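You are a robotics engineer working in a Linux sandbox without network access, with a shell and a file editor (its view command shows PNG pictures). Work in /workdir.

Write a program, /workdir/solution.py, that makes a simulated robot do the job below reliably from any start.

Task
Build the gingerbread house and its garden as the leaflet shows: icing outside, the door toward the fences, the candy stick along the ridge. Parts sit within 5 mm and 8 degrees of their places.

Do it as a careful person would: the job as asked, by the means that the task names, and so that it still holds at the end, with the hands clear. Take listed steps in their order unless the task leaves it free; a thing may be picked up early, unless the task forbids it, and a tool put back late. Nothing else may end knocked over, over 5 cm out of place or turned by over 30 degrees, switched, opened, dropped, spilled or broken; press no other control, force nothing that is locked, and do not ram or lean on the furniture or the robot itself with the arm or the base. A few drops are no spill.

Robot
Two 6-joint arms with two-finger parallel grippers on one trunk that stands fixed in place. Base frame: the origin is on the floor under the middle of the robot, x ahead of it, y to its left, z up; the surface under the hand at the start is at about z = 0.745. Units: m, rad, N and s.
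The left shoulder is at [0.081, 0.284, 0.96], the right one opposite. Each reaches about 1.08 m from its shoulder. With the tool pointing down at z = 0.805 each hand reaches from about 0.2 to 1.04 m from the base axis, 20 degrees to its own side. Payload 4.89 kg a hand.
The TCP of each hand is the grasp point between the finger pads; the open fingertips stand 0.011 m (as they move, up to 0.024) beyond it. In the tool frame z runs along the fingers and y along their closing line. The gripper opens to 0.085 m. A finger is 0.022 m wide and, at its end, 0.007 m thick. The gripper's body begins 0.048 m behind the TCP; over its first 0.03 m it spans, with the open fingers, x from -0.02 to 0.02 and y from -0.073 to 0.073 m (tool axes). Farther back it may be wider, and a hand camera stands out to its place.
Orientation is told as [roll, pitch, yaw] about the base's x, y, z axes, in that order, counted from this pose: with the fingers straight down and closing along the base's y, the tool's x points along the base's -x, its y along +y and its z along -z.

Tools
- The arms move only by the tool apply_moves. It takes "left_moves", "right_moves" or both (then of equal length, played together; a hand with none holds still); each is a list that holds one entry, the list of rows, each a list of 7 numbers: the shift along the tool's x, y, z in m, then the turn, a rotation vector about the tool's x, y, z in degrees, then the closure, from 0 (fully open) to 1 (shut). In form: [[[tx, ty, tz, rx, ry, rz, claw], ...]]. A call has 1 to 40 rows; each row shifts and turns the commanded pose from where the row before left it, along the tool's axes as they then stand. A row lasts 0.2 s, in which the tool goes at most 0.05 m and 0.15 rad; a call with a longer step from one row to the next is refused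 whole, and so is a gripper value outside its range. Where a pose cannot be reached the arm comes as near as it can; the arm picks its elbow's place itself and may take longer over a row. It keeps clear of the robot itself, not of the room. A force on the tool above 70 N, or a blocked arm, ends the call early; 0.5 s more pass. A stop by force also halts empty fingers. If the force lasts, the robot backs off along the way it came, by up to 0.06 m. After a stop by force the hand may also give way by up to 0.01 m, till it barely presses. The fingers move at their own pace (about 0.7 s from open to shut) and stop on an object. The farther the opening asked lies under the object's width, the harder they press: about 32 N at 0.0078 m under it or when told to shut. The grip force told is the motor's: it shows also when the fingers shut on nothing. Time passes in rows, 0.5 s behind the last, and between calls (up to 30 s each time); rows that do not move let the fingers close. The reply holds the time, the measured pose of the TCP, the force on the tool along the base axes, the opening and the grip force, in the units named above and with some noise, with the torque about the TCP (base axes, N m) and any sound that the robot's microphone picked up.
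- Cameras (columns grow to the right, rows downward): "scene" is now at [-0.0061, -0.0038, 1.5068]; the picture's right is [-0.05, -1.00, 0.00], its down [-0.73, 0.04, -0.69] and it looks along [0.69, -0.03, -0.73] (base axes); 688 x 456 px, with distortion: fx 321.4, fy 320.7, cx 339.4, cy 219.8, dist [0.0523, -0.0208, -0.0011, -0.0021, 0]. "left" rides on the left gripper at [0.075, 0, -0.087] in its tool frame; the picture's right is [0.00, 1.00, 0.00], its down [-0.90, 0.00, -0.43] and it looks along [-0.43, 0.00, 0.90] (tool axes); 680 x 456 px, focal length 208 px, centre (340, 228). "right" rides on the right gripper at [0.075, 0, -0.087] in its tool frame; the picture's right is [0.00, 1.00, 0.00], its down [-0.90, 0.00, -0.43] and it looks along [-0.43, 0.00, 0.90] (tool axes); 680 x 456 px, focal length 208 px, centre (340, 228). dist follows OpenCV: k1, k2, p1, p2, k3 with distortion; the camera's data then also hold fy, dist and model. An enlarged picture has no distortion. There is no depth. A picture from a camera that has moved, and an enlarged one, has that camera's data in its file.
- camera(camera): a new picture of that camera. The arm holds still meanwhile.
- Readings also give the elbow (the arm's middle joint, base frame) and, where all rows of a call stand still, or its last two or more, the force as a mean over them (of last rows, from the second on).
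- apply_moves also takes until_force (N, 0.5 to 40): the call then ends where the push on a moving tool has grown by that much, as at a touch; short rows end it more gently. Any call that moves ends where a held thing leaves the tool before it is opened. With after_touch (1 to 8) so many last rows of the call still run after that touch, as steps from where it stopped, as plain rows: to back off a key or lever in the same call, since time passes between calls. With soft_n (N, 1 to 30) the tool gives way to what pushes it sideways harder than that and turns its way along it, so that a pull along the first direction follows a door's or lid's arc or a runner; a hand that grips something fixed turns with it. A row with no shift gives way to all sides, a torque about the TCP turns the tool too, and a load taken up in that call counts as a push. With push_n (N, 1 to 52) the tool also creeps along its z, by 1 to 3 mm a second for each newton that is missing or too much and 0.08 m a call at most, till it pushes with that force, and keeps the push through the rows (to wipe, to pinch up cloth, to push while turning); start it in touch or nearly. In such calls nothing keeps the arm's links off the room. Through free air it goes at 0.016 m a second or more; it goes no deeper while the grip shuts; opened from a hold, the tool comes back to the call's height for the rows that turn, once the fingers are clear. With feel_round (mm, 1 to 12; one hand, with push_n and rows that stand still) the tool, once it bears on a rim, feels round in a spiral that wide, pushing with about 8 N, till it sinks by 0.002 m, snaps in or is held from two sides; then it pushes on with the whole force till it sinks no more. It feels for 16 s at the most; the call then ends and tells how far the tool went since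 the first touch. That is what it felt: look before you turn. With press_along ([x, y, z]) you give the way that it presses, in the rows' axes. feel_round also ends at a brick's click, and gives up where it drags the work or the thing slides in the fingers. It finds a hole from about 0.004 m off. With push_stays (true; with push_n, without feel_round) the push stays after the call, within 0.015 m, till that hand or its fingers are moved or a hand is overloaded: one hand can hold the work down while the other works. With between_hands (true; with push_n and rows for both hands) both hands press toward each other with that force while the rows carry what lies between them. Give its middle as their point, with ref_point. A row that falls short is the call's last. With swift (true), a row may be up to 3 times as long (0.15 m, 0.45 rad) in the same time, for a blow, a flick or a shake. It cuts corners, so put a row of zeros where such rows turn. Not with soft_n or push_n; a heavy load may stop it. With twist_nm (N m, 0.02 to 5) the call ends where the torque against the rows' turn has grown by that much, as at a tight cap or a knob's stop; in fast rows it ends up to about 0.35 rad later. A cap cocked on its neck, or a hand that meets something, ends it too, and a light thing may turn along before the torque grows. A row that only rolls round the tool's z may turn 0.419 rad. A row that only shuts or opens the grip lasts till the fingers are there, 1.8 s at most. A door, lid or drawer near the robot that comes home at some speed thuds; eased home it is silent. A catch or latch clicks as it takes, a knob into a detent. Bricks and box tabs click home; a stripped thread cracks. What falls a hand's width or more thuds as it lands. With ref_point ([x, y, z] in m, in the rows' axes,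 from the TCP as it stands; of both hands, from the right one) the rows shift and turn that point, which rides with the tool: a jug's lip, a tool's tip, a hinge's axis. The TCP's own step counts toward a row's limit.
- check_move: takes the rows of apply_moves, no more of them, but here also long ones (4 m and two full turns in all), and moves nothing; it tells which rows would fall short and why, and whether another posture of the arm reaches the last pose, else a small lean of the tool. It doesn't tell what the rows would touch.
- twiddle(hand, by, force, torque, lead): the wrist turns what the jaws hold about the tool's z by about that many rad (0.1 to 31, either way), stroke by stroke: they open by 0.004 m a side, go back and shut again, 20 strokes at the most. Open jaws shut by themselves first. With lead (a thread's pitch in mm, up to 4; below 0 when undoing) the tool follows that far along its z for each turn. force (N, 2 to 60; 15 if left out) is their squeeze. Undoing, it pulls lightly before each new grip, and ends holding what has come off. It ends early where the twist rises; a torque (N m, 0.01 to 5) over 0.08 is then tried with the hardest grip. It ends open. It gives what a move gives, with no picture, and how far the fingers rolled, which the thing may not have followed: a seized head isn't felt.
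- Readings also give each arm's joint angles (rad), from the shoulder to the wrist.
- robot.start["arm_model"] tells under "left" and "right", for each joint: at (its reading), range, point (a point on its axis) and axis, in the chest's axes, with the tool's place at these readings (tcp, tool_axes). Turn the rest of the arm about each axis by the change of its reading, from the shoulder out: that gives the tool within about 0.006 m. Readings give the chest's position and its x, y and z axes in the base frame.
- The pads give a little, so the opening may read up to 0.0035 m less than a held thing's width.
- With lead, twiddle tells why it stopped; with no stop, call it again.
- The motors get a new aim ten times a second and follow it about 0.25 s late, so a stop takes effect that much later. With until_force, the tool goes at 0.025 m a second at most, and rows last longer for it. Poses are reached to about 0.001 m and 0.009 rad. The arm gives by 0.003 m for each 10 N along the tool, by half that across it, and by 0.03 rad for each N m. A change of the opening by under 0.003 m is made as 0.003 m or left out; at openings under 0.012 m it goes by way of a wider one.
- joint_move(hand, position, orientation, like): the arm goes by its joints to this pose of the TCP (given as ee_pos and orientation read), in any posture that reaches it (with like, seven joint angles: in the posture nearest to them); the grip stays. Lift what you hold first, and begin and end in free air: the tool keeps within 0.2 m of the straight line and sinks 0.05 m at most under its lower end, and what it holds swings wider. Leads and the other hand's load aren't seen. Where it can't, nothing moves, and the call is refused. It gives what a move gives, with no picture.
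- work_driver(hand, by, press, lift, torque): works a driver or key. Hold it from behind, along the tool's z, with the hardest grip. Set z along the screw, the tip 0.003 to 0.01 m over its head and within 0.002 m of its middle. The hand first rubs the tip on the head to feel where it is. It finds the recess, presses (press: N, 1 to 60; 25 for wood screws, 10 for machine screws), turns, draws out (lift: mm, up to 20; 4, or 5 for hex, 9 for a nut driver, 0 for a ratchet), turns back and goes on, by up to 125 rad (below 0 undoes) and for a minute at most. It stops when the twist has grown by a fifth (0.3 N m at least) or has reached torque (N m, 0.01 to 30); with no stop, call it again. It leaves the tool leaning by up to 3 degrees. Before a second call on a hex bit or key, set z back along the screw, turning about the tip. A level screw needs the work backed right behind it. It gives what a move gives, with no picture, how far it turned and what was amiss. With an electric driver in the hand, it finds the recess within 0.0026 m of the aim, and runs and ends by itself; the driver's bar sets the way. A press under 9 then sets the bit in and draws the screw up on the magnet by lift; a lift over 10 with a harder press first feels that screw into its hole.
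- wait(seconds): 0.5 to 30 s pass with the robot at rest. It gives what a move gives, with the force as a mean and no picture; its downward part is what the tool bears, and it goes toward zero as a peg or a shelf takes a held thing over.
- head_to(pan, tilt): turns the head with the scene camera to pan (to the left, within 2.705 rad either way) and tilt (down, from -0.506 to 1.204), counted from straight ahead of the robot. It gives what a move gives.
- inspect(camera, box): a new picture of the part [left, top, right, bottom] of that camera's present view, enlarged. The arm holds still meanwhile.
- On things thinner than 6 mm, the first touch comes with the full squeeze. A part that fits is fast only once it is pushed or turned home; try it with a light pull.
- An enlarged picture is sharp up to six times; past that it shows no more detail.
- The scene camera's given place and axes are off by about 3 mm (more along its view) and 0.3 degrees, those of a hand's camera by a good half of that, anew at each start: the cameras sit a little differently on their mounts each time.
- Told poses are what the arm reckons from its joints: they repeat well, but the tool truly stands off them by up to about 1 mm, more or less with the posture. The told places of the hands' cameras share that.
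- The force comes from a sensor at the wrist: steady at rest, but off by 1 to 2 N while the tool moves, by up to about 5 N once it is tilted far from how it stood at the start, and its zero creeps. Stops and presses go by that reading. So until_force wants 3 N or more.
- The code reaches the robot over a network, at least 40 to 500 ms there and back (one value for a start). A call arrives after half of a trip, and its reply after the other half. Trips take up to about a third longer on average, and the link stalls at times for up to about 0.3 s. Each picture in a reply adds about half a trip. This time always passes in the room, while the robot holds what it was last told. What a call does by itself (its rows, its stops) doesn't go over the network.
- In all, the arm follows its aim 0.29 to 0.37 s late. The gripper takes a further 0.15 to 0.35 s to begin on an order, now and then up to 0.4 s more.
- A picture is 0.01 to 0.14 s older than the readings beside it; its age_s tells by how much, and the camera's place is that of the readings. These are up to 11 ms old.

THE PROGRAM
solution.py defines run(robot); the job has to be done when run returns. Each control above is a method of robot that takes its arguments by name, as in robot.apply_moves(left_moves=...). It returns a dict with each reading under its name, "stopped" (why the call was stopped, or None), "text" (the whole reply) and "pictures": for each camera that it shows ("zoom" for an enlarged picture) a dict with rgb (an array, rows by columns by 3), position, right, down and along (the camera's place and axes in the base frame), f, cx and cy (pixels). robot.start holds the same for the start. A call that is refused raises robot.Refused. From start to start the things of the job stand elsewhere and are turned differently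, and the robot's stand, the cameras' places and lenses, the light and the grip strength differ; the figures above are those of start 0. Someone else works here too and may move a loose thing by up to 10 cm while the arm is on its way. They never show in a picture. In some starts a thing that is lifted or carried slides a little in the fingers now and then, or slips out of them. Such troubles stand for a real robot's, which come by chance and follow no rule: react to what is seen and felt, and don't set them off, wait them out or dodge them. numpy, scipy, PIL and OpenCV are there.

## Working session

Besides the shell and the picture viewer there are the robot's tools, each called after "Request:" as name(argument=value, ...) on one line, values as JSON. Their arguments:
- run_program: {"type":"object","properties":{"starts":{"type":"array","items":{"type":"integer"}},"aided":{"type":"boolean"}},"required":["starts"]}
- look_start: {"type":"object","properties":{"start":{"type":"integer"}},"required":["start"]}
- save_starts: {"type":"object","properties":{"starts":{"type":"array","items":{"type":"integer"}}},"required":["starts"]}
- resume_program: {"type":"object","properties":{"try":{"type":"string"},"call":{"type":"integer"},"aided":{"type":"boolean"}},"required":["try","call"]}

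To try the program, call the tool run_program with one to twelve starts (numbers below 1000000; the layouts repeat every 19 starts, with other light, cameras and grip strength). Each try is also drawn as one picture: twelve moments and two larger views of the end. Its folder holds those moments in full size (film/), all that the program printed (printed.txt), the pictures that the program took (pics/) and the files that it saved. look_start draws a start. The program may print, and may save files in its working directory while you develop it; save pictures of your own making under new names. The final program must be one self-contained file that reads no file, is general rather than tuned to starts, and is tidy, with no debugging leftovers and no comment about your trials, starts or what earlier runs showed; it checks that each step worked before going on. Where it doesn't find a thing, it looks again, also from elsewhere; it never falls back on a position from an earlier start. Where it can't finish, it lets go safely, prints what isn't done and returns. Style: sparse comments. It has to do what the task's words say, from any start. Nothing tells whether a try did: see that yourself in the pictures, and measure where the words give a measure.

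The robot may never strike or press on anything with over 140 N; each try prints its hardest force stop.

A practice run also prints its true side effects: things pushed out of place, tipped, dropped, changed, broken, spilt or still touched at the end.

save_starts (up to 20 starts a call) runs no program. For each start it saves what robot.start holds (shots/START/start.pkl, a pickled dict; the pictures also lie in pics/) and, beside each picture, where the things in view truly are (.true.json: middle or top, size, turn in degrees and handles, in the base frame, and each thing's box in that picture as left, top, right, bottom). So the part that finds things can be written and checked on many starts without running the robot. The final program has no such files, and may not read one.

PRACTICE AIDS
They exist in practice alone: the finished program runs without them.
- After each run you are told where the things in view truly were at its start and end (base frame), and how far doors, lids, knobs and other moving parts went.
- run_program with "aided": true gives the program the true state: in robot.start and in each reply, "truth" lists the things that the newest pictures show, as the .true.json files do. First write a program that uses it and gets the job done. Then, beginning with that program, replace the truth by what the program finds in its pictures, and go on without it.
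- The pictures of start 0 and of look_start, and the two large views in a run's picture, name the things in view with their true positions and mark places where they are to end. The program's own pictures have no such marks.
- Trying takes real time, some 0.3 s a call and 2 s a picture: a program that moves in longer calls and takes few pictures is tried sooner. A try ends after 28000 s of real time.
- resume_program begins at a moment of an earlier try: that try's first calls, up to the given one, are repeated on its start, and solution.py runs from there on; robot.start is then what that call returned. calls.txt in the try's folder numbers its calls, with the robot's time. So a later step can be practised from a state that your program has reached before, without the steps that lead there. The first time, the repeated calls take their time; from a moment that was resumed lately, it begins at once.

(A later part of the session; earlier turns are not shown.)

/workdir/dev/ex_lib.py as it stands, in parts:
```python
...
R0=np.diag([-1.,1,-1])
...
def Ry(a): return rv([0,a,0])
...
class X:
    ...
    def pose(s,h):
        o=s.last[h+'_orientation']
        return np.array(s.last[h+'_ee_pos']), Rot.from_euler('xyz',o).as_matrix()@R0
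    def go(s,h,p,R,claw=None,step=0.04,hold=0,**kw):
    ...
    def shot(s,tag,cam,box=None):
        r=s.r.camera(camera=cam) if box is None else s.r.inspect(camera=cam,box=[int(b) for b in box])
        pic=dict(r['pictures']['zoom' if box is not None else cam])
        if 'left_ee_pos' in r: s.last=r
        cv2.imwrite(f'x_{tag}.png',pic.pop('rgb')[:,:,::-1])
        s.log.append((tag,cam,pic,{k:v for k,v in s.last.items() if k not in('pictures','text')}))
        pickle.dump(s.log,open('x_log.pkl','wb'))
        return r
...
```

Request:
run_program(starts=[0])

```text
start 0: the program ran to its end; ended at 96 s after 49 calls; force stops 0; side effects: none; picture: runs/003_start0/film.png
truly, at the start (base frame, m): slotted house base middle [0.751, -0.052, 0.753], turned -98.0 degrees; door gable middle [0.745, 0.311, 0.802], turned -94.0 degrees; window gable middle [0.81, 0.306, 0.802], turned -94.0 degrees; gingerbread side middle [0.68, 0.316, 0.778], turned -94.0 degrees; gingerbread side middle [0.615, 0.321, 0.778], turned -94.0 degrees; gingerbread tree middle [0.799, 0.171, 0.79], turned -94.0 degrees; gingerbread tree middle [0.734, 0.176, 0.79], turned -94.0 degrees; red lollipop middle [0.702, 0.221, 0.762], turned 159.0 degrees; red lollipop middle [0.58, 0.143, 0.762], turned -174.0 degrees; gingerbread man middle [0.669, 0.181, 0.784], turned -94.0 degrees; gingerbread fence middle [0.574, -0.288, 0.769], turned -90.0 degrees; gingerbread fence middle [0.573, -0.393, 0.769], turned -90.0 degrees; gingerbread roof middle [0.709, -0.271, 0.761], turned -90.0 degrees; gingerbread roof middle [0.708, -0.376, 0.761], turned -90.0 degrees; candy stick middle [0.707, -0.452, 0.765], turned -90.0 degrees; roof board middle [0.663, -0.349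, 0.755], turned -90.0 degrees
truly, at the end (base frame, m): slotted house base middle [0.751, -0.052, 0.753], turned -98.0 degrees; door gable middle [0.745, 0.311, 0.802], turned -94.0 degrees; window gable middle [0.81, 0.306, 0.802], turned -94.0 degrees; gingerbread side middle [0.68, 0.316, 0.778], turned -94.0 degrees; gingerbread side middle [0.615, 0.321, 0.778], turned -94.0 degrees; gingerbread tree middle [0.799, 0.171, 0.79], turned -94.0 degrees; gingerbread tree middle [0.734, 0.176, 0.79], turned -94.0 degrees; red lollipop middle [0.702, 0.221, 0.762], turned 159.0 degrees; red lollipop middle [0.58, 0.143, 0.762], turned -174.0 degrees; gingerbread man middle [0.669, 0.181, 0.784], turned -94.0 degrees; gingerbread fence middle [0.574, -0.288, 0.769], turned -90.0 degrees; gingerbread fence middle [0.573, -0.393, 0.769], turned -90.0 degrees; gingerbread roof middle [0.709, -0.271, 0.761], turned -90.0 degrees; gingerbread roof middle [0.708, -0.376, 0.761], turned -90.0 degrees; candy stick middle [0.707, -0.452, 0.765], turned -90.0 degrees; gable board middle [0.706, 0.264, 0.753], turned -94.0 degrees
312] []
right go err mm [-0.8 -0.4  0.7] deg [-0.46 -0.4  -0.15] None t 42.9 F [-0.1, -0.4, 0.3] w 0.0852 [0.344, 1.358, 0.0, 0.042, 1.41, 1.566, 0.483] []
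right go err mm [0.2 0.8 0.8] deg [-0.11  0.11  0.17] None t 46.7 F [0.0, 0.1, 0.3] w 0.0852 [0.021, 0.7, 0.0, 1.316, 2.014, 1.569, 0.026] []
right go err mm [ 0.1 -0.4  0.8] deg [0.29 0.   0.23] None t 49.8 F [0.2, 0.2, -0.2] w 0.0852 [-0.199, 0.661, 0.0, 1.384, 2.046, 1.576, -0.195] []
right go err mm [-0.6  0.   0.3] deg [-0.12 -0.23 -0.29] None t 53.0 F [0.7, -0.4, 0.0] w 0.0852 [-0.007, 0.417, 0.0, 1.794, 2.213, 1.569, -0.012] []
right go err mm [0.9 0.5 0.9] deg [0.11 0.23 0.23] None t 56.0 F [0.2, -0.6, 0.2] w 0.0852 [-0.262, -0.106, 0.0, 2.04, 1.932, 1.573, -0.258] []
left go err mm [-0.3  0.9 -0.4] deg [0. 0. 0.] None t 58.9 F [0.0, 0.0, -0.6] w 0.0852 [0.028, 0.599, 0.0, 1.093, 1.691, 1.571, 0.028] []
left go err mm [ 0.4 -0.5 -0.5] deg [-0.23 -0.    0.01] None t 63.6 F [0.5, 0.5, 0.1] w 0.0852 [0.145, 0.466, 0.0, 1.297, 1.766, 1.571, -1.426] []
left go err mm [-0.5  0.2  0.3] deg [-0.11  0.11  0.  ] None t 67.9 F [0.3, -0.1, -0.1] w 0.0852 [-0.028, 0.049, 0.0, 1.892, 1.939, 1.573, -0.028] []
left go err mm [ 0.3  0.5 -0. ] deg [-0.17  0.18  0.  ] None t 70.7 F [-1.9, -0.4, 0.7] w 0.0852 [-0.052, 0.257, 0.0, 2.068, 3.018, 1.541, -0.04] []
left go err mm [-0.6 -0.9  0.5] deg [ 0.25 -0.11  0.09] None t 73.9 F [-1.6, -0.1, 0.2] w 0.0852 [0.225, 0.342, 0.0, 1.979, 3.009, 1.712, 0.173] []
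left go err mm [0.6 0.  0.3] deg [ 0.17 -0.11  0.  ] None t 76.5 F [-1.9, -0.4, 0.3] w 0.0852 [0.244, 0.239, 0.0, 2.15, 3.075, 1.723, 0.188] []
left go err mm [-1.3  0.  -0.1] deg [-0.29  0.18  0.  ] None t 79.6 F [-2.1, -1.0, -0.3] w 0.0852 [-0.099, 0.023, 0.0, 2.438, 3.152, 1.511, -0.077] []
left go err mm [0.4 0.  1.1] deg [ 0.23 -0.22  0.  ] None t 82.8 F [-1.8, 0.5, -0.2] w 0.0852 [0.4, 0.18, 0.0, 2.307, 3.152, 1.822, 0.312] []
left go err mm [-0.9 -0.3 -0.1] deg [ 0.11 -0.23 -0.11] None t 85.8 F [-0.3, -0.4, -0.3] w 0.0852 [-0.028, 0.009, 0.0, 1.803, 1.815, 1.569, -0.028] []
left go err mm [ 1.1  0.3 -1.2] deg [ 0.52  0.29 -0.1 ] None t 89.3 F [-0.2, -0.3, 0.0] w 0.0852 [-0.021, 0.37, 0.0, 1.365, 1.728, 1.576, -1.588] []
left go err mm [ 0.   0.  -0.1] deg [ 0.    0.   -0.03] None t 92.3 F [0.0, 0.3, -0.2] w 0.0852 [-0.023, 0.363, 0.0, 1.375, 1.738, 1.571, -2.813] []
left go err mm [0.1 0.1 0.8] deg [-0.27 -0.02  0.02] None t 94.6 F [1.8, -1.2, 0.7] w 0.0852 [0.0, 1.019, 0.0, 0.328, 0.852, 1.396, -2.836] []
```

```bash
cd /workdir; ls runs/003_start0 runs/003_start0/pics | head -100 | tr '\n' ' '; head -c 3000 runs/003_start0/printed.txt
```

```text
runs/003_start0: calls.txt film film.png pics printed.txt solution.py x_baseC0.png x_baseC1.png x_baseC2.png x_baseC3.png x_baseC4.png x_baseR0.png x_baseR1.png x_baseR2.png x_baseR3.png x_baseR4.png x_log.pkl x_rackB.png x_rackF0.png x_rackF1.png x_rackF2.png x_rackF3.png x_rackF4.png x_rackT0.png x_rackT1.png x_roofT0.png x_roofT1.png x_roofT2.png  runs/003_start0/pics: 000_left.json 000_left.png 000_right.json 000_right.png 000_scene.json 000_scene.png 003_zoom.json 003_zoom.png 006_zoom.json 006_zoom.png 008_zoom.json 008_zoom.png 011_zoom.json 011_zoom.png 014_zoom.json 014_zoom.png 018_zoom.json 018_zoom.png 020_zoom.json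 020_zoom.png 023_zoom.json 023_zoom.png 025_zoom.json 025_zoom.png 028_zoom.json 028_zoom.png 030_zoom.json 030_zoom.png 033_zoom.json 033_zoom.png 035_zoom.json 035_zoom.png 039_zoom.json 039_zoom.png 042_zoom.json 042_zoom.png 046_zoom.json 046_zoom.png 048_zoom.json 048_zoom.png 051_zoom.json 051_zoom.png 053_zoom.json 053_zoom.png 056_zoom.json 056_zoom.png 063_zoom.json 063_zoom.png left go err mm [ 0.  -0.3 -0.1] deg [ 0.11 -0.11  0.  ] None t 1.6 F [0.4, -0.1, -0.2] w 0.0852 [-0.236, -0.023, 0.0, 1.833, 1.813, 1.569, -0.236] []
right go err mm [ 0.2 -0.2 -0.3] deg [0.   0.11 0.  ] None t 4.5 F [-0.1, -0.6, -0.1] w 0.0852 [0.29, 0.967, 0.0, 0.489, 1.456, 1.571, 0.288] []
dict_keys(['stopped', 'text', '2.29 times; it has an f, cx and cy of its own', 'pictures']) 2.29 times; it has an f, cx and cy of its own
right go err mm [ 0.2 -0.6  0.3] deg [-0.12  0.29  0.18] None t 9.1 F [0.2, 0.7, 0.0] w 0.0852 [0.22, 0.628, 0.0, 1.091, 1.723, 1.567, 1.792] []
right go err mm [-0.9  1.  -0.7] deg [-0.   -0.11 -0.4 ] None t 13.7 F [0.0, -0.7, 0.6] w 0.0852 [0.291, 0.963, 0.0, 0.497, 1.463, 1.573, 0.284] []
right go err mm [0.2 0.6 0.7] deg [-0.4   0.4  -0.01] None t 18.3 F [0.5, -0.3, 0.1] w 0.0852 [0.408, 0.855, 0.0, 0.693, 1.538, 1.574, -1.162] []
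right go err mm [ 0.1 -0.6 -0.8] deg [ 0.23  0.11 -0.01] None t 22.6 F [0.2, -0.1, 0.0] w 0.0852 [0.374, 0.574, 0.0, 1.182, 1.759, 1.569, -2.506] []
right go err mm [ 0.3 -0.4  0.5] deg [0.   0.   0.02] None t 27.0 F [-0.2, -0.6, -0.6] w 0.0852 [0.398, 0.883, 0.0, 0.644, 1.529, 1.571, -0.998] []
right go err mm [-0.9  0.3 -1.1] deg [ 0.11  0.06 -0.09] None t 30.8 F [-0.3, -0.1, 0.4] w 0.0852 [0.26, 1.098, 0.0, 0.572, 1.667, 1.573, 0.398] []
right go err mm [0.5 0.6 0.3] deg [ 0.   -0.29  0.37] None t 33.6 F [0.4, -0.1, 0.0] w 0.0852 [0.391, 0.993, 0.0, 0.771, 1.772, 1.574, 0.538] []
right go err mm [ 0.2 -0.2 -0.2] deg [ 0.11  0.11 -0.09] None t 36.6 F [0.4, 0.0, 0.5] w 0.0852 [0.22, 0.761, 0.0, 1.208, 1.965, 1.571, 0.358] []
right go err mm [-0.  -0.5  0.1] deg [ 0.11  0.23 -0.09] None t 39.5 F [-0.2, -0.1, 0.1] w 0.0852 [0.175, 0.93, 0.0, 0.894, 1.819, 1.571, 0.312] []
right go err mm [-0.8 -0.4  0.7] deg [-0.46 -0.4  -0.15] None t 42.9 F [-0.1, -0.4, 0.3] w 0.0852 [0.344, 1.358, 0.0, 0.042, 1.41, 1.566, 0.483] []
right go err mm [0.2 0.8 0.8] deg [-0.11  0.11  0.17] None t 46.7 F [0.0, 0.1, 0.3] w 0.0852 [0.021, 0.7, 0.0, 1.316, 2.014, 1.569, 0.026] []
right go err mm [ 0.1 -0.4  0.8] deg [0.29 0.   0.23] None t 49.8 F [0.2, 0.2, -0.2] w 0.0852 [-0.199, 0.661, 0.0, 1.384, 2.046, 1.576, -0.195] []
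right go err mm [-0.6  0.   0.3] deg [-0.12 -0.23 -0.29] None t 53.0 F [0.7, -0.4, 0.0] w 0.0852 [-0.007, 0.417, 0.0, 1.794, 2.213, 1.569, -0.012] []
right go err mm [0.9 0.5 0.9] deg [0.11 0.23 0.23] None t 56.0 F [0.2, -0.6, 0.2] w 0.0852 [-0.262, -0.106, 0.0, 2.04, 1.932, 1.573, -0.258] []
left go err mm [-0.3  0.9 -0.4] deg [0. 0. 0.] None t 58.9 F [0.0, 0.0, -0.6] w 0.0852 [0.028, 0.599, 0.0, 1.093, 1.691, 1.571, 0.028] []
left go err mm [ 0.4 -0.5 -0.5] deg [-0.23 -0.    0.01] None t 63.6 F [0.5, 0.5, 0.1] w 0.0852 [0.145, 0.466, 0.0, 1.297, 1.766, 1.571, -1.426] []
left go err mm [-0.5  0.2  0.3] deg [-0.11  0.11  0.  ] None t 67.9 F [0.3, -0.1, -0.1] w 0.0852 [-0.028, 0.049, 0.0, 1.892, 1.939, 1.573, -0.028] []
left go err mm [ 0.3  0.5 -0. ] deg [-0.17  0.18  0.  ] None t 70.7 F [-1.9, -
```

```bash
cd /workdir; cat > dev/mont.py <<'E'
import cv2,sys,numpy as np
# usage: mont.py cols scale files...
c=int(sys.argv[1]);s=float(sys.argv[2]);ims=[]
for f in sys.argv[3:]:
    im=cv2.imread(f); im=cv2.resize(im,None,fx=s,fy=s,interpolation=cv2.INTER_AREA if s<1 else cv2.INTER_CUBIC)
    cv2.putText(im,f.split('/')[-1][:-4],(3,14),0,0.5,(0,255,255),1); ims.append(im)
H=max(i.shape[0] for i in ims);W=max(i.shape[1] for i in ims)
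o=np.zeros((H*((len(ims)+c-1)//c),W*c,3),np.uint8)
for k,i in enumerate(ims): o[k//c*H:k//c*H+i.shape[0],k%c*W:k%c*W+i.shape[1]]=i
cv2.imwrite('/workdir/v/a.png',o)
E
cd runs/003_start0; python3 ../../dev/mont.py 2 1 x_baseR0.png x_baseC0.png x_roofT0.png x_roofT1.png x_roofT2.png x_rackT0.png; cp ../../v/a.png ../../v/b.png;  python3 ../../dev/mont.py 2 1 x_rackF?.png x_rackB.png
```

```text
(no output)
```

View /workdir/v/b.png

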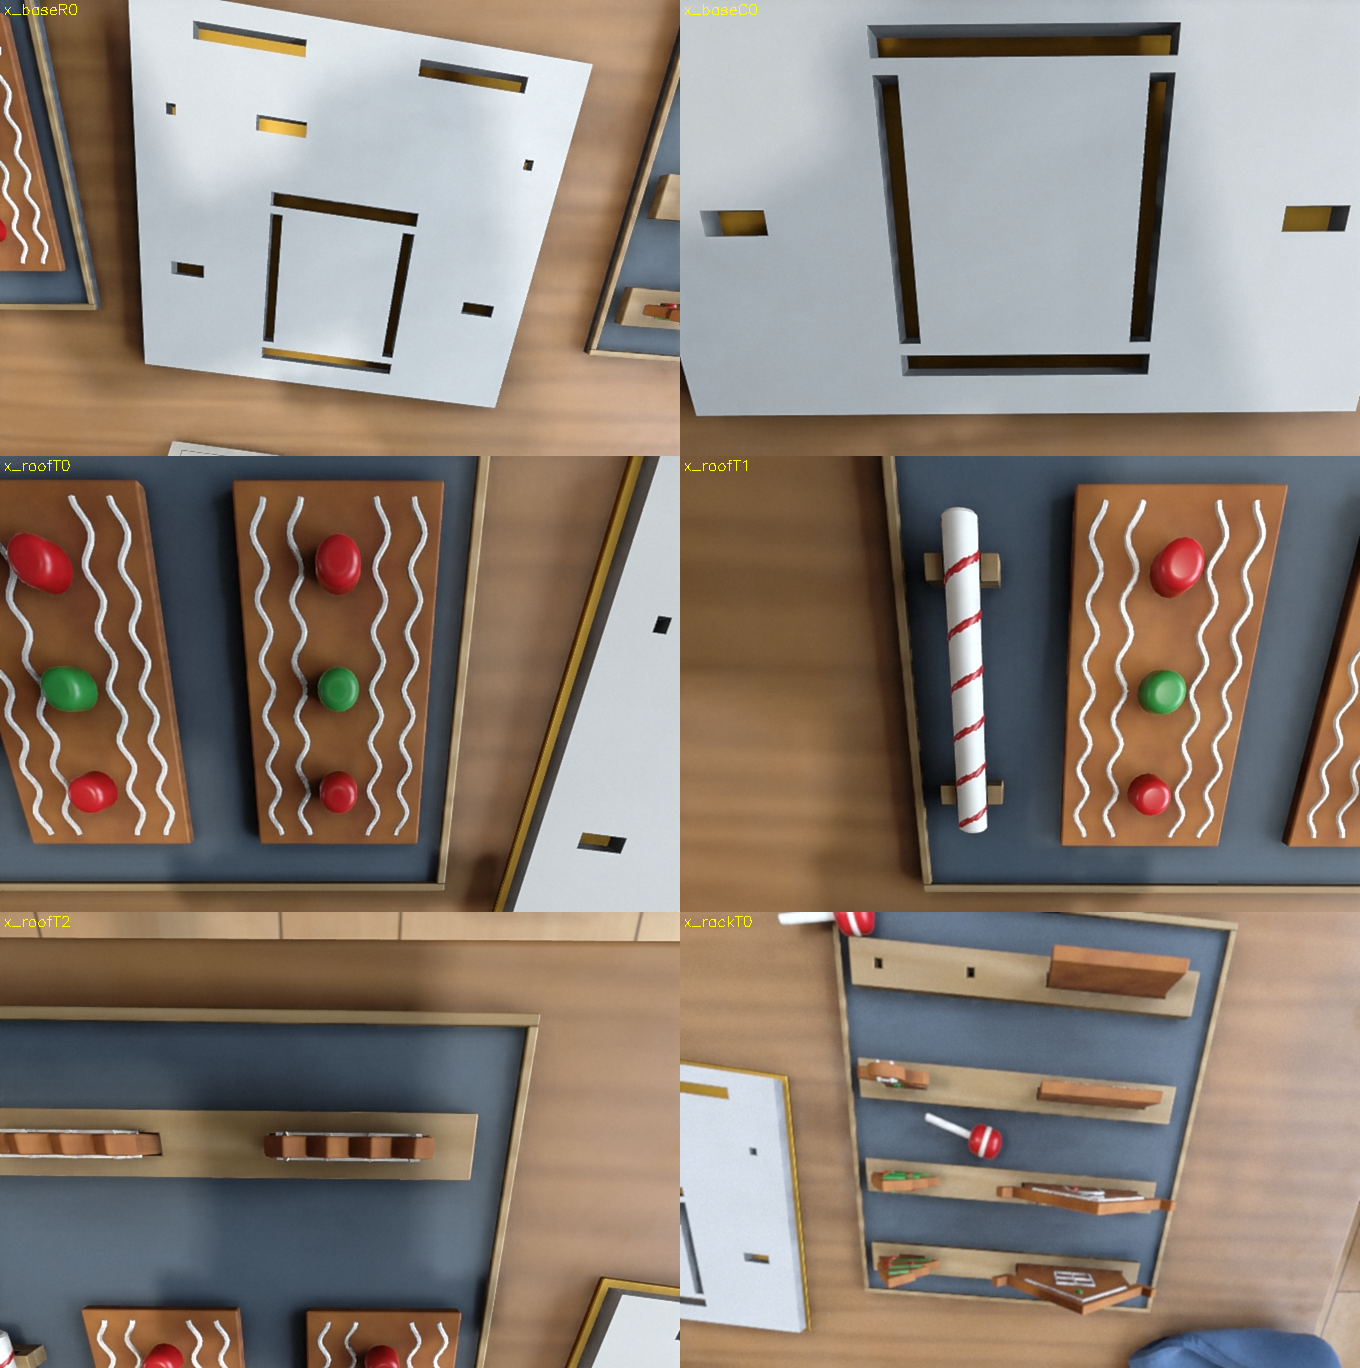

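View /workdir/v/a.png

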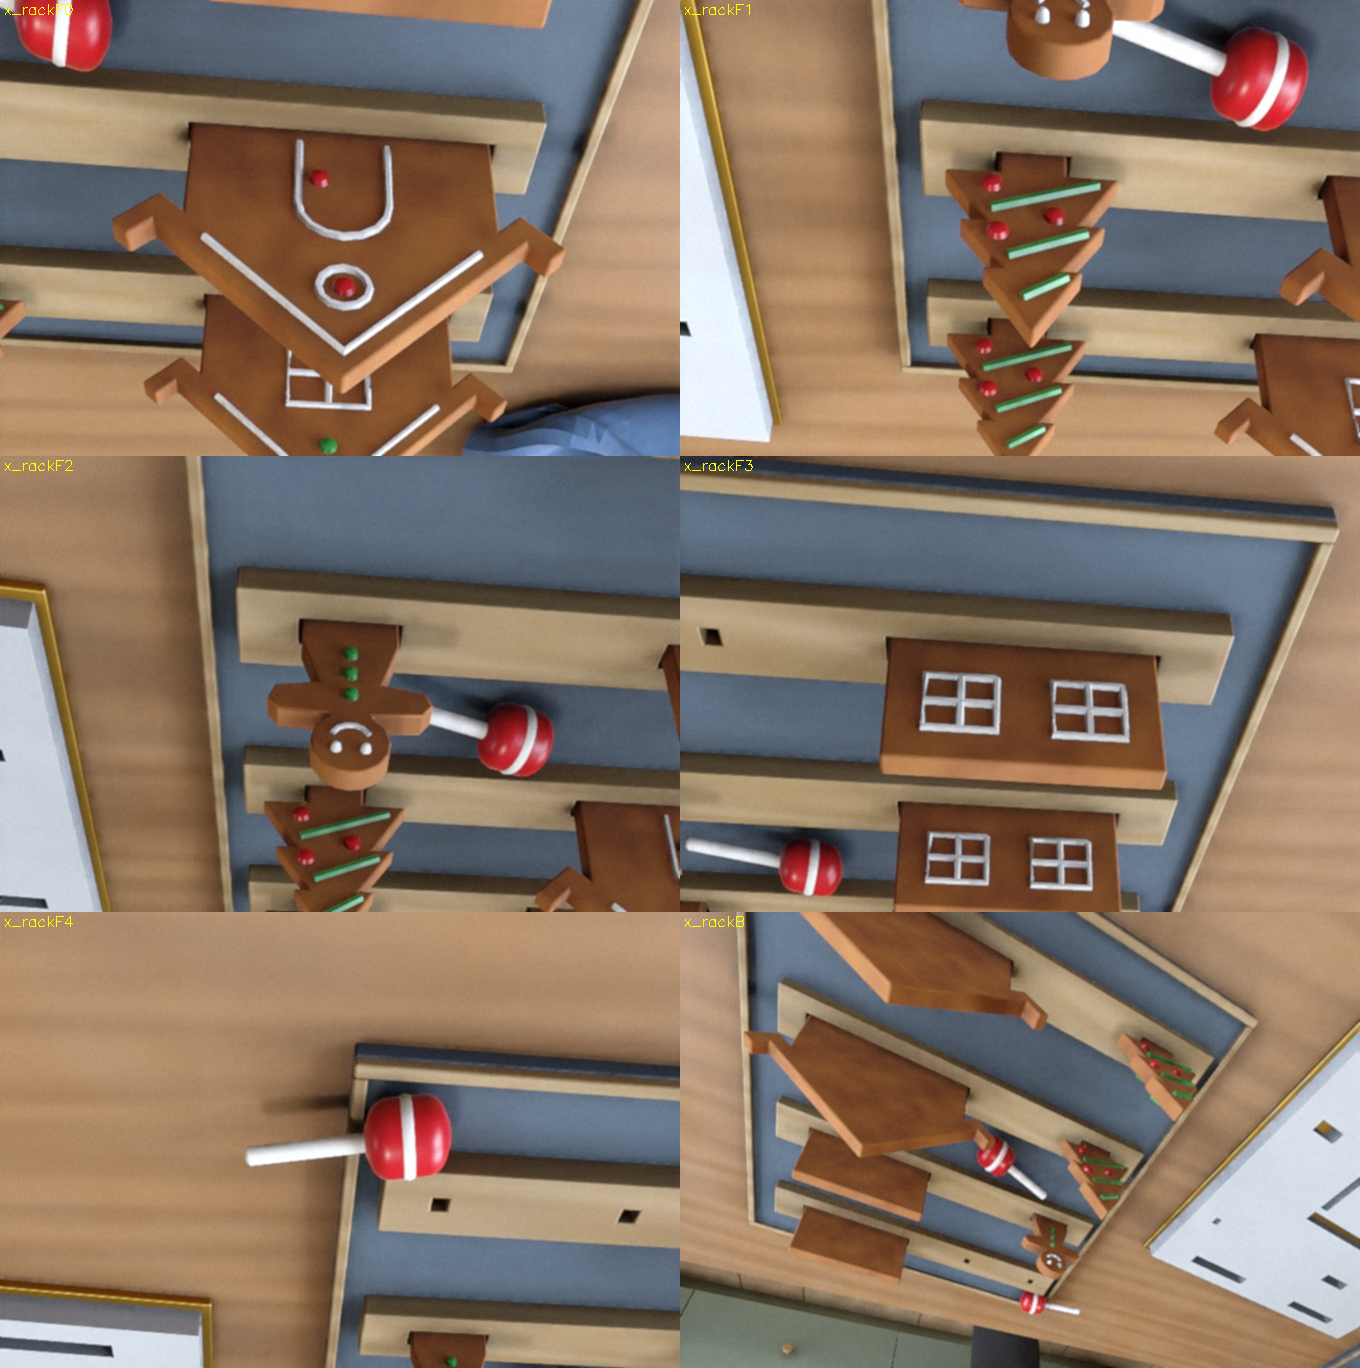

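```bash
cd /workdir; cat > dev/geo.py <<'E'
import numpy as np, cv2, pickle
from scipy.spatial.transform import Rotation as Rot
D=np.pi/180
def rv(v): return Rot.from_rotvec(np.asarray(v,float)).as_matrix()
def Rz(a): return rv([0,0,a])
def load(run):
    L=pickle.load(open(f'/workdir/runs/{run}/x_log.pkl','rb')); o={}
    for tag,cam,pic,rd in L:
        pic['bgr']=cv2.imread(f'/workdir/runs/{run}/x_{tag}.png'); pic['rd']=rd; pic['cam']=cam
        A=np.array([pic['right'],pic['down'],pic['along']]); u,_,v=np.linalg.svd(A); pic['A']=u@v; pic['C']=np.array(pic['position'])
        o[tag]=pic
    return o
def proj(p,P):
    q=(P-p['C'])@p['A'].T
    return np.stack([p['cx']+p['f']*q[...,0]/q[...,2],p['cy']+p['f']*q[...,1]/q[...,2]],-1)
def ray(p,uv):
    uv=np.asarray(uv,float)
    return np.stack([(uv[...,0]-p['cx'])/p['f'],(uv[...,1]-p['cy'])/p['f'],np.ones(uv.shape[:-1])],-1)@p['A']
def rect(p,o,ex,ey,xr,yr,res,off=0.0):
    xs=np.arange(xr[0],xr[1]+1e-9,res); ys=np.arange(yr[1],yr[0]-1e-9,-res)
    P=np.array(o)+xs[None,:,None]*np.array(ex)+ys[:,None,None]*np.array(ey)
    uv=(proj(p,P)-off).astype(np.float32)
    return cv2.remap(p['bgr'],uv[...,0],uv[...,1],cv2.INTER_CUBIC),xs,ys
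def grid(im,xs,ys,step=0.01):
    im=im.copy();res=xs[1]-xs[0]
    for x in np.arange(np.ceil(xs[0]/step)*step,xs[-1],step):
        c=int(round((x-xs[0])/res)); im[::3,c]=(0,255,255); cv2.putText(im,'%d'%round(x*1e3),(c+1,10),0,0.35,(255,255,0),1)
    for y in np.arange(np.ceil(ys[-1]/step)*step,ys[0],step):
        r=int(round((ys[0]-y)/res)); im[min(r,len(im)-1),::3]=(0,255,255); cv2.putText(im,'%d'%round(y*1e3),(1,r-1),0,0.35,(255,255,0),1)
    return im
E
cat > /tmp/a.py <<'E'
import sys; sys.path.insert(0,'/workdir/dev')
from geo import *
P=load('003_start0')
Rb=Rz(-98*D)
for t in ['baseR0','baseR1','baseR3','baseR4','baseC0','baseC1','baseC2']:
    im,xs,ys=rect(P[t],[0.751,-0.052,0.761],Rb[:,0],Rb[:,1],(-0.14,0.14),(-0.115,0.115),0.0001)
    g=im[...,0].astype(np.float32)
    m=(g>115).astype(np.uint8)
    cs,h=cv2.findContours(m,cv2.RETR_CCOMP,cv2.CHAIN_APPROX_NONE)
    print(t)
    out=[]
    for c,hh in zip(cs,h[0]):
        a=cv2.contourArea(c)
        if a>2000 and (hh[3]>=0 or a>1e6):
            (cx,cy),(w,hg),an=cv2.minAreaRect(c)
            if an>45: w,hg,an=hg,w,an-90
            out.append((round(-140+cx/10,1),round(115-cy/10,1),round(w/10,1),round(hg/10,1),round(an,1)))
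    print(sorted(out))
E
python3 /tmp/a.py
```

```text
baseR0
[(-104.3, -49.6, 5.1, 5.2, 0.0), (-96.0, 35.7, 20.9, 7.4, 0.0), (-61.0, -86.3, 61.0, 7.6, -0.4), (-41.4, 36.2, 7.6, 79.0, -0.5), (-6.7, -5.5, 268.3, 217.9, -0.4), (-0.3, 84.2, 90.8, 7.4, -0.5), (0.1, -11.1, 90.1, 7.7, -0.5), (41.8, 36.9, 7.6, 79.1, -0.4), (42.8, -48.6, 28.5, 7.5, 0.0), (63.2, -85.4, 60.7, 7.5, -0.5), (96.1, 37.3, 19.6, 7.6, 0.0), (106.3, -47.9, 5.3, 5.4, -1.3)]
baseR1
[(-94.2, 33.2, 20.9, 7.6, -0.4), (-59.1, -88.9, 61.1, 7.6, -0.5), (-39.5, 33.5, 7.8, 79.2, -0.5), (1.5, 81.4, 90.7, 7.7, -0.5), (1.9, -13.7, 90.2, 7.8, -0.6), (2.9, -1.2, 252.7, 203.8, -0.4), (43.6, 34.2, 7.7, 79.2, -0.5), (44.7, -51.0, 28.9, 7.8, -0.6), (64.9, -88.0, 60.6, 7.8, -0.3), (98.2, 34.6, 20.7, 7.6, 0.0), (108.1, -50.6, 5.4, 5.4, -1.7)]
baseR3
[(-106.6, -51.5, 5.2, 5.2, 0.0), (-98.3, 33.8, 20.7, 7.4, -0.0), (-63.1, -88.2, 61.2, 7.6, -0.5), (-43.6, 34.2, 7.7, 78.9, -0.4), (-2.7, 82.2, 90.6, 7.5, -0.5), (-2.4, -0.2, 254.0, 203.9, -0.5), (-1.8, -13.0, 90.8, 7.7, -0.5), (39.5, 34.9, 7.7, 79.1, -0.4), (40.6, -50.3, 29.1, 7.7, -0.3), (60.9, -87.2, 60.8, 7.8, -0.5), (94.1, 35.4, 21.0, 7.7, -0.7), (103.8, -49.8, 5.5, 5.6, 0.0)]
baseR4
[(-105.5, -53.9, 5.2, 5.3, -1.7), (-97.1, 31.5, 20.8, 7.5, 0.0), (-62.0, -90.6, 61.1, 7.6, -0.5), (-42.4, 31.9, 7.6, 79.1, -0.4), (-1.3, -2.9, 255.1, 203.7, -0.5), (-1.3, 79.8, 90.8, 7.6, -0.4), (-0.5, -15.5, 91.0, 7.5, -0.4), (41.0, 32.6, 7.4, 79.0, -0.7), (41.9, -52.8, 28.9, 7.2, -0.6), (62.1, -89.6, 60.7, 7.5, -0.4), (95.3, 33.0, 20.6, 7.5, 0.0), (105.2, -52.2, 5.2, 5.1, 0.0)]
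baseC0
[(-96.3, 35.6, 21.2, 7.8, -0.0), (-41.6, 36.0, 7.9, 79.6, -0.5), (-5.3, 42.7, 260.2, 134.9, 2.7), (-0.4, 84.1, 91.4, 7.9, -0.5), (0.3, -11.3, 91.3, 7.9, -0.4), (41.8, 36.7, 7.9, 79.7, -0.5), (95.9, 37.2, 19.7, 7.9, -0.6)]
baseC1
[(-104.5, -49.6, 5.5, 5.5, -0.0), (-61.2, -86.4, 61.1, 7.9, -0.5), (-34.4, -33.3, 184.5, 134.4, -0.5), (0.4, -10.9, 90.7, 7.8, -0.5)]
baseC2
[(0.2, -11.0, 91.4, 7.8, -0.5), (32.1, -33.8, 190.1, 132.1, -0.4), (42.6, -48.3, 29.4, 7.9, -0.3), (62.9, -85.3, 61.3, 7.9, -0.5), (106.0, -47.8, 5.6, 5.7, 0.0)]
```

```bash
cd /workdir; cat dev/ex_lib.py > solution.py; cat >> solution.py <<'E'
def run(robot):
    x=X(robot)
    def raw(h,rows,**kw):
        p0,Ra=x.pose(h)
        x.last=robot.apply_moves(**{h+'_moves':[[list(map(float,r)) for r in rows]]},**kw)
        p1,Rb=x.pose(h)
        print('raw',np.round(np.sum(rows,0)[:3]*1e3,2),np.round(np.sum(rows,0)[3:6],2),'->',np.round(Ra.T@(p1-p0)*1e3,2),np.round(Rot.from_matrix(Ra.T@Rb).as_rotvec()/D,2),x.last['t'],x.last[h+'_ft_force'])
    x.go('left',[0.65,0.2,0.95],R0)
    Z=[0]*7
    for i in range(4): raw('left',[Z])
    for i in range(3): raw('left',[Z]*3)
    for i in range(4): raw('left',[[0.0005,0,0,0,0,0,0]])
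    for i in range(4): raw('left',[[0,0.0003,0,0,0,0,0],Z])
    for i in range(3): raw('left',[[0,0,0,0,0,0.3,0],Z])
    for i in range(3): raw('left',[[0,0,0.004,0,0,0,0]]*3)
    for i in range(3): raw('left',[[0,0,-0.004,0,0,0,0]]*3+[Z,Z])
    for i in range(3): raw('left',[[0,0,0.002,0,0,0,0]]*6,until_force=4)
    for i in range(2): raw('left',[[0,0,-0.04,0,0,0,0]])
    for i in range(2):
        x.last=robot.wait(seconds=1); print(x.pose('left')[0])
    print(x.last['text'])
    print(robot.check_move(left_moves=[[[-0.5,0,0,0,0,0,0]]]))
    x.go('left',[0.55,0.4,1.05],R0)
    S=np.array(robot.start['pictures']['scene']['position'])
    x.last=robot.head_to(pan=-0.25,tilt=0.3)
    for k,(a,cl) in enumerate([(0,0),(0,0.5),(0,0.75),(0,0.92),(90,0.92),(180-20,0.92)]):
        x.go('right',[0.58,-0.15,1.27],Rz(-14*D)@Ry(18*D)@Rz(a*D)@R0,claw=cl,hold=6)
        x.shot(f'g{k}','scene',[230,90,450,280])
        x.shot(f'h{k}','right')
    x.shot('arm','scene')
E
```

```text
(no output)
```

Request:
run_program(starts=[0])

```text
start 0: the program ran to its end; ended at 88 s after 54 calls; force stops 0; side effects: none; picture: runs/004_start0/film.png
truly, at the start (base frame, m): slotted house base middle [0.751, -0.052, 0.753], turned -98.0 degrees; door gable middle [0.745, 0.311, 0.802], turned -94.0 degrees; window gable middle [0.81, 0.306, 0.802], turned -94.0 degrees; gingerbread side middle [0.68, 0.316, 0.778], turned -94.0 degrees; gingerbread side middle [0.615, 0.321, 0.778], turned -94.0 degrees; gingerbread tree middle [0.799, 0.171, 0.79], turned -94.0 degrees; gingerbread tree middle [0.734, 0.176, 0.79], turned -94.0 degrees; red lollipop middle [0.702, 0.221, 0.762], turned 159.0 degrees; red lollipop middle [0.58, 0.143, 0.762], turned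 -174.0 degrees; gingerbread man middle [0.669, 0.181, 0.784], turned -94.0 degrees; gingerbread fence middle [0.574, -0.288, 0.769], turned -90.0 degrees; gingerbread fence middle [0.573, -0.393, 0.769], turned -90.0 degrees; gingerbread roof middle [0.709, -0.271, 0.761], turned -90.0 degrees; gingerbread roof middle [0.708, -0.376, 0.761], turned -90.0 degrees; candy stick middle [0.707, -0.452, 0.765], turned -90.0 degrees; roof board middle [0.663, -0.349, 0.755], turned -90.0 degrees
truly, at the end (base frame, m): slotted house base middle [0.751, -0.052, 0.753], turned -98.0 degrees; door gable middle [0.745, 0.311, 0.802], turned -94.0 degrees; window gable middle [0.81, 0.306, 0.802], turned -94.0 degrees; gingerbread side middle [0.68, 0.316, 0.778], turned -94.0 degrees; gingerbread side middle [0.615, 0.321, 0.778], turned -94.0 degrees; gingerbread tree middle [0.799, 0.171, 0.79], turned -94.0 degrees; gingerbread tree middle [0.734, 0.176, 0.79], turned -94.0 degrees; red lollipop middle [0.702, 0.221, 0.762], turned 159.0 degrees; red lollipop middle [0.58, 0.143, 0.762], turned -174.0 degrees; gingerbread man middle [0.669, 0.181, 0.784], turned -94.0 degrees; gingerbread fence middle [0.574, -0.288, 0.769], turned -90.0 degrees; gingerbread fence middle [0.573, -0.393, 0.769], turned -90.0 degrees; gingerbread roof middle [0.709, -0.271, 0.761], turned -90.0 degrees; gingerbread roof middle [0.708, -0.376, 0.761], turned -90.0 degrees; candy stick middle [0.707, -0.452, 0.765], turned -90.0 degrees; gable board middle [0.706, 0.264, 0.753], turned -94.0 degrees
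[0. 0. 0.] 47.5 [0.0, 0.0, 0.5]
raw [  0.   0. -40.] [0. 0. 0.] -> [ 7.60e-01 -1.00e-02 -3.97e+01] [0. 0. 0.] 48.8 [0.0, 0.2, -0.7]
raw [  0.   0. -40.] [0. 0. 0.] -> [-5.40e-01  1.00e-02 -4.04e+01] [0. 0. 0.] 50.2 [-0.3, -0.1, -0.5]
[0.6481 0.2013 0.9942]
[0.6481 0.2013 0.9942]
t: 54.0
left_ee_pos: [0.6481, 0.2013, 0.9942]
left_orientation: [0.0, -0.001, -0.017]
left_ft_force: [-0.2, -0.3, -0.6]
left_mean force: [-0.12, -0.07, -0.6]
left_torque: [0.05, -0.02, -0.01]
left_grip_width: 0.0852
left_grip_force: 0.1
left_joint angles: [0.141, 0.339, 0.0, 1.557, 1.895, 1.571, 0.124]
left_elbow: [0.1989, 0.393, 1.361]
right_ee_pos: [0.6098, -0.1826, 1.0596]
right_orientation: [0.0, 0.0, 0.0]
right_ft_force: [-0.1, -0.6, -0.1]
right_mean force: [0.06, -0.24, 0.2]
right_torque: [0.08, -0.03, 0.02]
right_grip_width: 0.0852
right_grip_force: 0.1
right_joint angles: [0.182, 0.234, 0.0, 1.52, 1.754, 1.571, 0.182]
right_elbow: [0.156, -0.395, 1.373]
chest position: [0.0, -0.0001, 0.9599]
chest axes: [[1.0, 0.0, 0.0], [0.0, 1.0, 0.0], [0.0, 0.0, 1.0]]
head pan, tilt: [-0.047, 0.813]
{'stopped': None, 'text': 'left hand would fall short: row 1 (row 1: joint 3 at its end (1 is at the shoulder); short by 0.236 m and 0.0 rad; no clear posture reaches the last pose from here)', 'left hand would fall short': 'row 1 (row 1: joint 3 at its end (1 is at the shoulder); short by 0.236 m and 0.0 rad; no clear posture reaches the last pose from here)', 'pictures': {}}
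left go err mm [-0.1  0.3  0.3] deg [-0.11  0.    0.  ] None t 56.9 F [0.1, 0.4, -0.6] w 0.0852 [-0.236, -0.023, 0.0, 1.831, 1.81, 1.573, -0.236] []
right go err mm [ 0.7  0.2 -0.2] deg [ 0.06  0.11 -0.18] None t 62.2 F [0.4, -1.8, -0.6] w 0.0852 [0.192, 0.468, 0.0, 0.6, 0.778, 1.44, 0.414] []
right go err mm [-0.4  0.   0.1] deg [-0.1   0.11  0.31] None t 66.1 F [0.7, -1.8, -0.5] w 0.0428 [0.192, 0.463, 0.0, 0.607, 0.782, 1.438, 0.421] []
right go err mm [ 0.4 -0.2  0. ] deg [ 0.06 -0.41 -0.18] None t 70.0 F [1.2, -1.5, -0.4] w 0.0208 [0.194, 0.461, 0.0, 0.611, 0.791, 1.443, 0.415] []
right go err mm [ 0.3 -0.2  0.2] deg [ 0.06  0.11 -0.18] None t 74.1 F [0.5, -1.6, -0.6] w 0.006 [0.192, 0.468, 0.0, 0.6, 0.778, 1.44, 0.414] []
right go err mm [-0.1 -0.2  0.3] deg [-0.22 -0.01  0.39] None t 80.2 F [0.3, -1.5, -0.8] w 0.006 [0.192, 0.466, 0.0, 0.602, 0.778, 1.438, -1.148] []
right go err mm [-0.2 -0.2  0.3] deg [-0.03  0.   -0.23] None t 85.7 F [0.2, -1.4, -0.4] w 0.006 [0.192, 0.463, 0.0, 0.607, 0.784, 1.44, -2.379] []
```

```bash
cd /workdir; head -n 58 runs/004_start0/printed.txt | cut -c1-900
```

```text
left go err mm [-0.1 -0.1  0. ] deg [-0.11  0.    0.  ] None t 2.1 F [0.1, 0.4, 0.4] w 0.0852 [0.143, 0.382, 0.0, 1.614, 1.997, 1.573, 0.143] []
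raw [0. 0. 0.] [0 0 0] -> [ 0.1  0.2 -0.2] [ 0.11 -0.11 -0.  ] 3.5 [-0.2, 0.3, 0.7]
raw [0. 0. 0.] [0 0 0] -> [0. 0. 0.] [0. 0. 0.] 4.8 [-0.4, 0.4, 0.2]
raw [0. 0. 0.] [0 0 0] -> [0. 0. 0.] [0. 0. 0.] 6.2 [-0.1, 0.1, 0.7]
raw [0. 0. 0.] [0 0 0] -> [0. 0. 0.] [0. 0. 0.] 7.5 [-0.2, 0.2, 0.0]
raw [0. 0. 0.] [0 0 0] -> [0. 0. 0.] [0. 0. 0.] 9.2 [-0.1, 0.3, 0.2]
raw [0. 0. 0.] [0 0 0] -> [0. 0. 0.] [0. 0. 0.] 10.9 [-0.4, 0.3, 0.4]
raw [0. 0. 0.] [0 0 0] -> [0. 0. 0.] [0. 0. 0.] 12.7 [-0.4, 0.4, 0.2]
raw [0.5 0.  0. ] [0. 0. 0.] -> [0. 0. 0.] [0. 0. 0.] 14.0 [-0.1, 0.3, 0.3]
raw [0.5 0.  0. ] [0. 0. 0.] -> [0.9 0.1 0.2] [0. 0. 0.] 15.3 [-0.5, -0.3, 0.5]
raw [0.5 0.  0. ] [0. 0. 0.] -> [-0.1  0.   0. ] [0. 0. 0.] 16.6 [-0.2, 0.2, 0.4]
raw [0.5 0.  0. ] [0. 0. 0.] -> [ 1.   0.2 -0.1] [0. 0. 0.] 18.0 [0.2, -0.1, -0.1]
raw [0.  0.3 0. ] [0. 0. 0.] -> [0. 0. 0.] [0. 0. 0.] 19.7 [-0.2, -0.2, -0.2]
raw [0.  0.3 0. ] [0. 0. 0.] -> [0. 0. 0.] [0. 0. 0.] 21.2 [0.0, 0.0, -0.3]
raw [0.  0.3 0. ] [0. 0. 0.] -> [0.1 0.9 0.1] [0. 0. 0.] 22.7 [-0.1, 0.0, 0.0]
raw [0.  0.3 0. ] [0. 0. 0.] -> [0. 0. 0.] [0. 0. 0.] 24.3 [-0.3, -0.3, -0.1]
raw [0. 0. 0.] [0.  0.  0.3] -> [0. 0. 0.] [0. 0. 0.] 25.8 [-0.2, -0.2, 0.1]
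raw [0. 0. 0.] [0.  0.  0.3] -> [0. 0. 0.] [ 0.   -0.    0.46] 27.3 [0.3, 0.0, 0.1]
raw [0. 0. 0.] [0.  0.  0.3] -> [0. 0. 0.] [0.   0.06 0.52] 28.9 [0.2, -0.1, 0.3]
raw [ 0.  0. 12.] [0. 0. 0.] -> [-0.09  0.   11.8 ] [0. 0. 0.] 30.6 [-0.1, -0.6, 0.6]
raw [ 0.  0. 12.] [0. 0. 0.] -> [ 0.31  0.09 12.2 ] [ 0.    0.06 -0.  ] 32.4 [0.3, -1.1, 0.2]
raw [ 0.  0. 12.] [0. 0. 0.] -> [-0.2 -0.1 12. ] [-0.   -0.06  0.  ] 34.1 [-0.1, -0.2, 0.7]
raw [  0.   0. -12.] [0. 0. 0.] -> [ 3.90e-01 -1.00e-02 -1.24e+01] [0. 0. 0.] 36.2 [0.3, 0.2, -0.7]
raw [  0.   0. -12.] [0. 0. 0.] -> [-1.00e-02  1.00e-01 -1.14e+01] [0. 0. 0.] 38.4 [0.6, -0.3, -0.6]
raw [  0.   0. -12.] [0. 0. 0.] -> [ -0.72  -0.19 -12.1 ] [0. 0. 0.] 40.5 [0.0, -0.4, -0.5]
raw [ 0.  0. 12.] [0. 0. 0.] -> [-0.19  0.1  11.2 ] [0. 0. 0.] 42.8 [0.1, -0.5, 0.4]
raw [ 0.  0. 12.] [0. 0. 0.] -> [ 4.10e-01 -1.00e-02  1.27e+01] [0. 0. 0.] 45.2 [0.1, 0.1, 0.0]
raw [ 0.  0. 12.] [0. 0. 0.] -> [-2.90e-01  1.00e-02  1.18e+01] [0. 0. 0.] 47.5 [0.0, 0.0, 0.5]
raw [  0.   0. -40.] [0. 0. 0.] -> [ 7.60e-01 -1.00e-02 -3.97e+01] [0. 0. 0.] 48.8 [0.0, 0.2, -0.7]
raw [  0.   0. -40.] [0. 0. 0.] -> [-5.40e-01  1.00e-02 -4.04e+01] [0. 0. 0.] 50.2 [-0.3, -0.1, -0.5]
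[0.6481 0.2013 0.9942]
[0.6481 0.2013 0.9942]
t: 54.0
left_ee_pos: [0.6481, 0.2013, 0.9942]
left_orientation: [0.0, -0.001, -0.017]
left_ft_force: [-0.2, -0.3, -0.6]
left_mean force: [-0.12, -0.07, -0.6]
left_torque: [0.05, -0.02, -0.01]
left_grip_width: 0.0852
left_grip_force: 0.1
left_joint angles: [0.141, 0.339, 0.0, 1.557, 1.895, 1.571, 0.124]
left_elbow: [0.1989, 0.393, 1.361]
right_ee_pos: [0.6098, -0.1826, 1.0596]
right_orientation: [0.0, 0.0, 0.0]
right_ft_force: [-0.1, -0.6, -0.1]
right_mean force: [0.06, -0.24, 0.2]
right_torque: [0.08, -0.03, 0.02]
right_grip_width: 0.0852
right_grip_force: 0.1
right_joint angles: [0.182, 0.234, 0.0, 1.52, 1.754, 1.571, 0.182]
right_elbow: [0.156, -0.395, 1.373]
chest position: [0.0, -0.0001, 0.9599]
chest axes: [[1.0, 0.0, 0.0], [0.0, 1.0, 0.0], [0.0, 0.0, 1.0]]
head pan, tilt: [-0.047, 0.813]
{'stopped': None, 'text': 'left hand would fall short: row 1 (row 1: joint 3 at its end (1 is at the shoulder); short by 0.236 m and 0.0 rad; no clear posture reaches the last pose from here)', 'left hand would fall short': 'row 1 (row 1: joint 3 at its end (1 is at the shoulder); short by 0.236 m and 0.0 rad; no clear posture reaches the last pose from here)', 'pictures': {}}
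left go err mm [-0.1  0.3  0.3] deg [-0.11  0.    0.  ] None t 56.9 F [0.1, 0.4, -0.6] w 0.0852 [-0.236, -0.023, 0.0, 1.831, 1.81, 1.573, -0.236] []
right go err mm [ 0.7  0.2 -0.2] deg [ 0.06  0.11 -0.18] None t 62.2 F [0.4, -1.8, -0.6] w 0.0852 [0.192, 0.468, 0.0, 0.6, 0.778, 1.44, 0.414] []
right go err mm [-0.4  0.   0.1] deg [-0.1   0.11  0.31] None t 66.1 F [0.7, -1.8, -0.5] w 0.0428 [0.192, 0.463, 0.0, 0.607, 0.782, 1.438, 0.421] []
```

```bash
cd /workdir; cat dev/ex_lib.py > solution.py; cat >> solution.py <<'E'
def run(robot):
    x=X(robot); h='left'
    m=robot.start['arm_model'][h]; J=[0,1,3,4,5,6]
    at=np.array(m['at'])[J]; pt=np.array(m['point'])[J]; ax=np.array(m['axis'])[J]; ax/=np.linalg.norm(ax,axis=1)[:,None]
    u,_,v=np.linalg.svd(np.array(m['tool_axes']).T); Rt=u@v
    def fk(q):
        p=np.array(m['tcp']);R=Rt
        for i in range(5,-1,-1):
            Q=rv(ax[i]*(q[i]-at[i])); p=pt[i]+Q@(p-pt[i]); R=Q@R
        return p+np.array([0,0,0.96]),R
    st={'q':at.copy()}
    def cam():
        pic=robot.camera(camera=h)['pictures'][h]
        A=np.array([pic['right'],pic['down'],pic['along']]).T; u,_,v=np.linalg.svd(A)
        return np.array(pic['position']),u@v
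    def to(qs):
        rows=[]
        for q in qs:
            p0,Ra=fk(st['q']);p1,Rb=fk(q); st['q']=np.array(q)
            rows.append([float(t) for t in list(Ra.T@(p1-p0))+list(Rot.from_matrix(Ra.T@Rb).as_rotvec()/D)+[0]])
        x.last=robot.apply_moves(left_moves=[rows])
        p,R=x.pose(h); pc,Rc=fk(st['q'])
        print('cmd',np.round((st['q']-at)*1e3,1),'got',np.round((np.array(x.last['left_joint angles'])[J]-at)*1e3,1),'err',np.round((p-pc)*1e3,1),np.round(Rot.from_matrix(R@Rc.T).as_rotvec()*1e3,1))
    one=np.ones(6)
    print('creep')
    for k in range(14): to([at+one*0.0004*k])
    print('jumps')
    for k in range(12): to([at+one*0.03,at+one*0.0003*k])
    print('jumps2')
    for k in range(6): to([at-one*0.03,at+one*0.0003*k,at+one*0.0003*k])
    print('small jumps')
    for k in range(6): to([at+one*0.006,at+one*0.0003*k])
E
```

```text
(no output)
```

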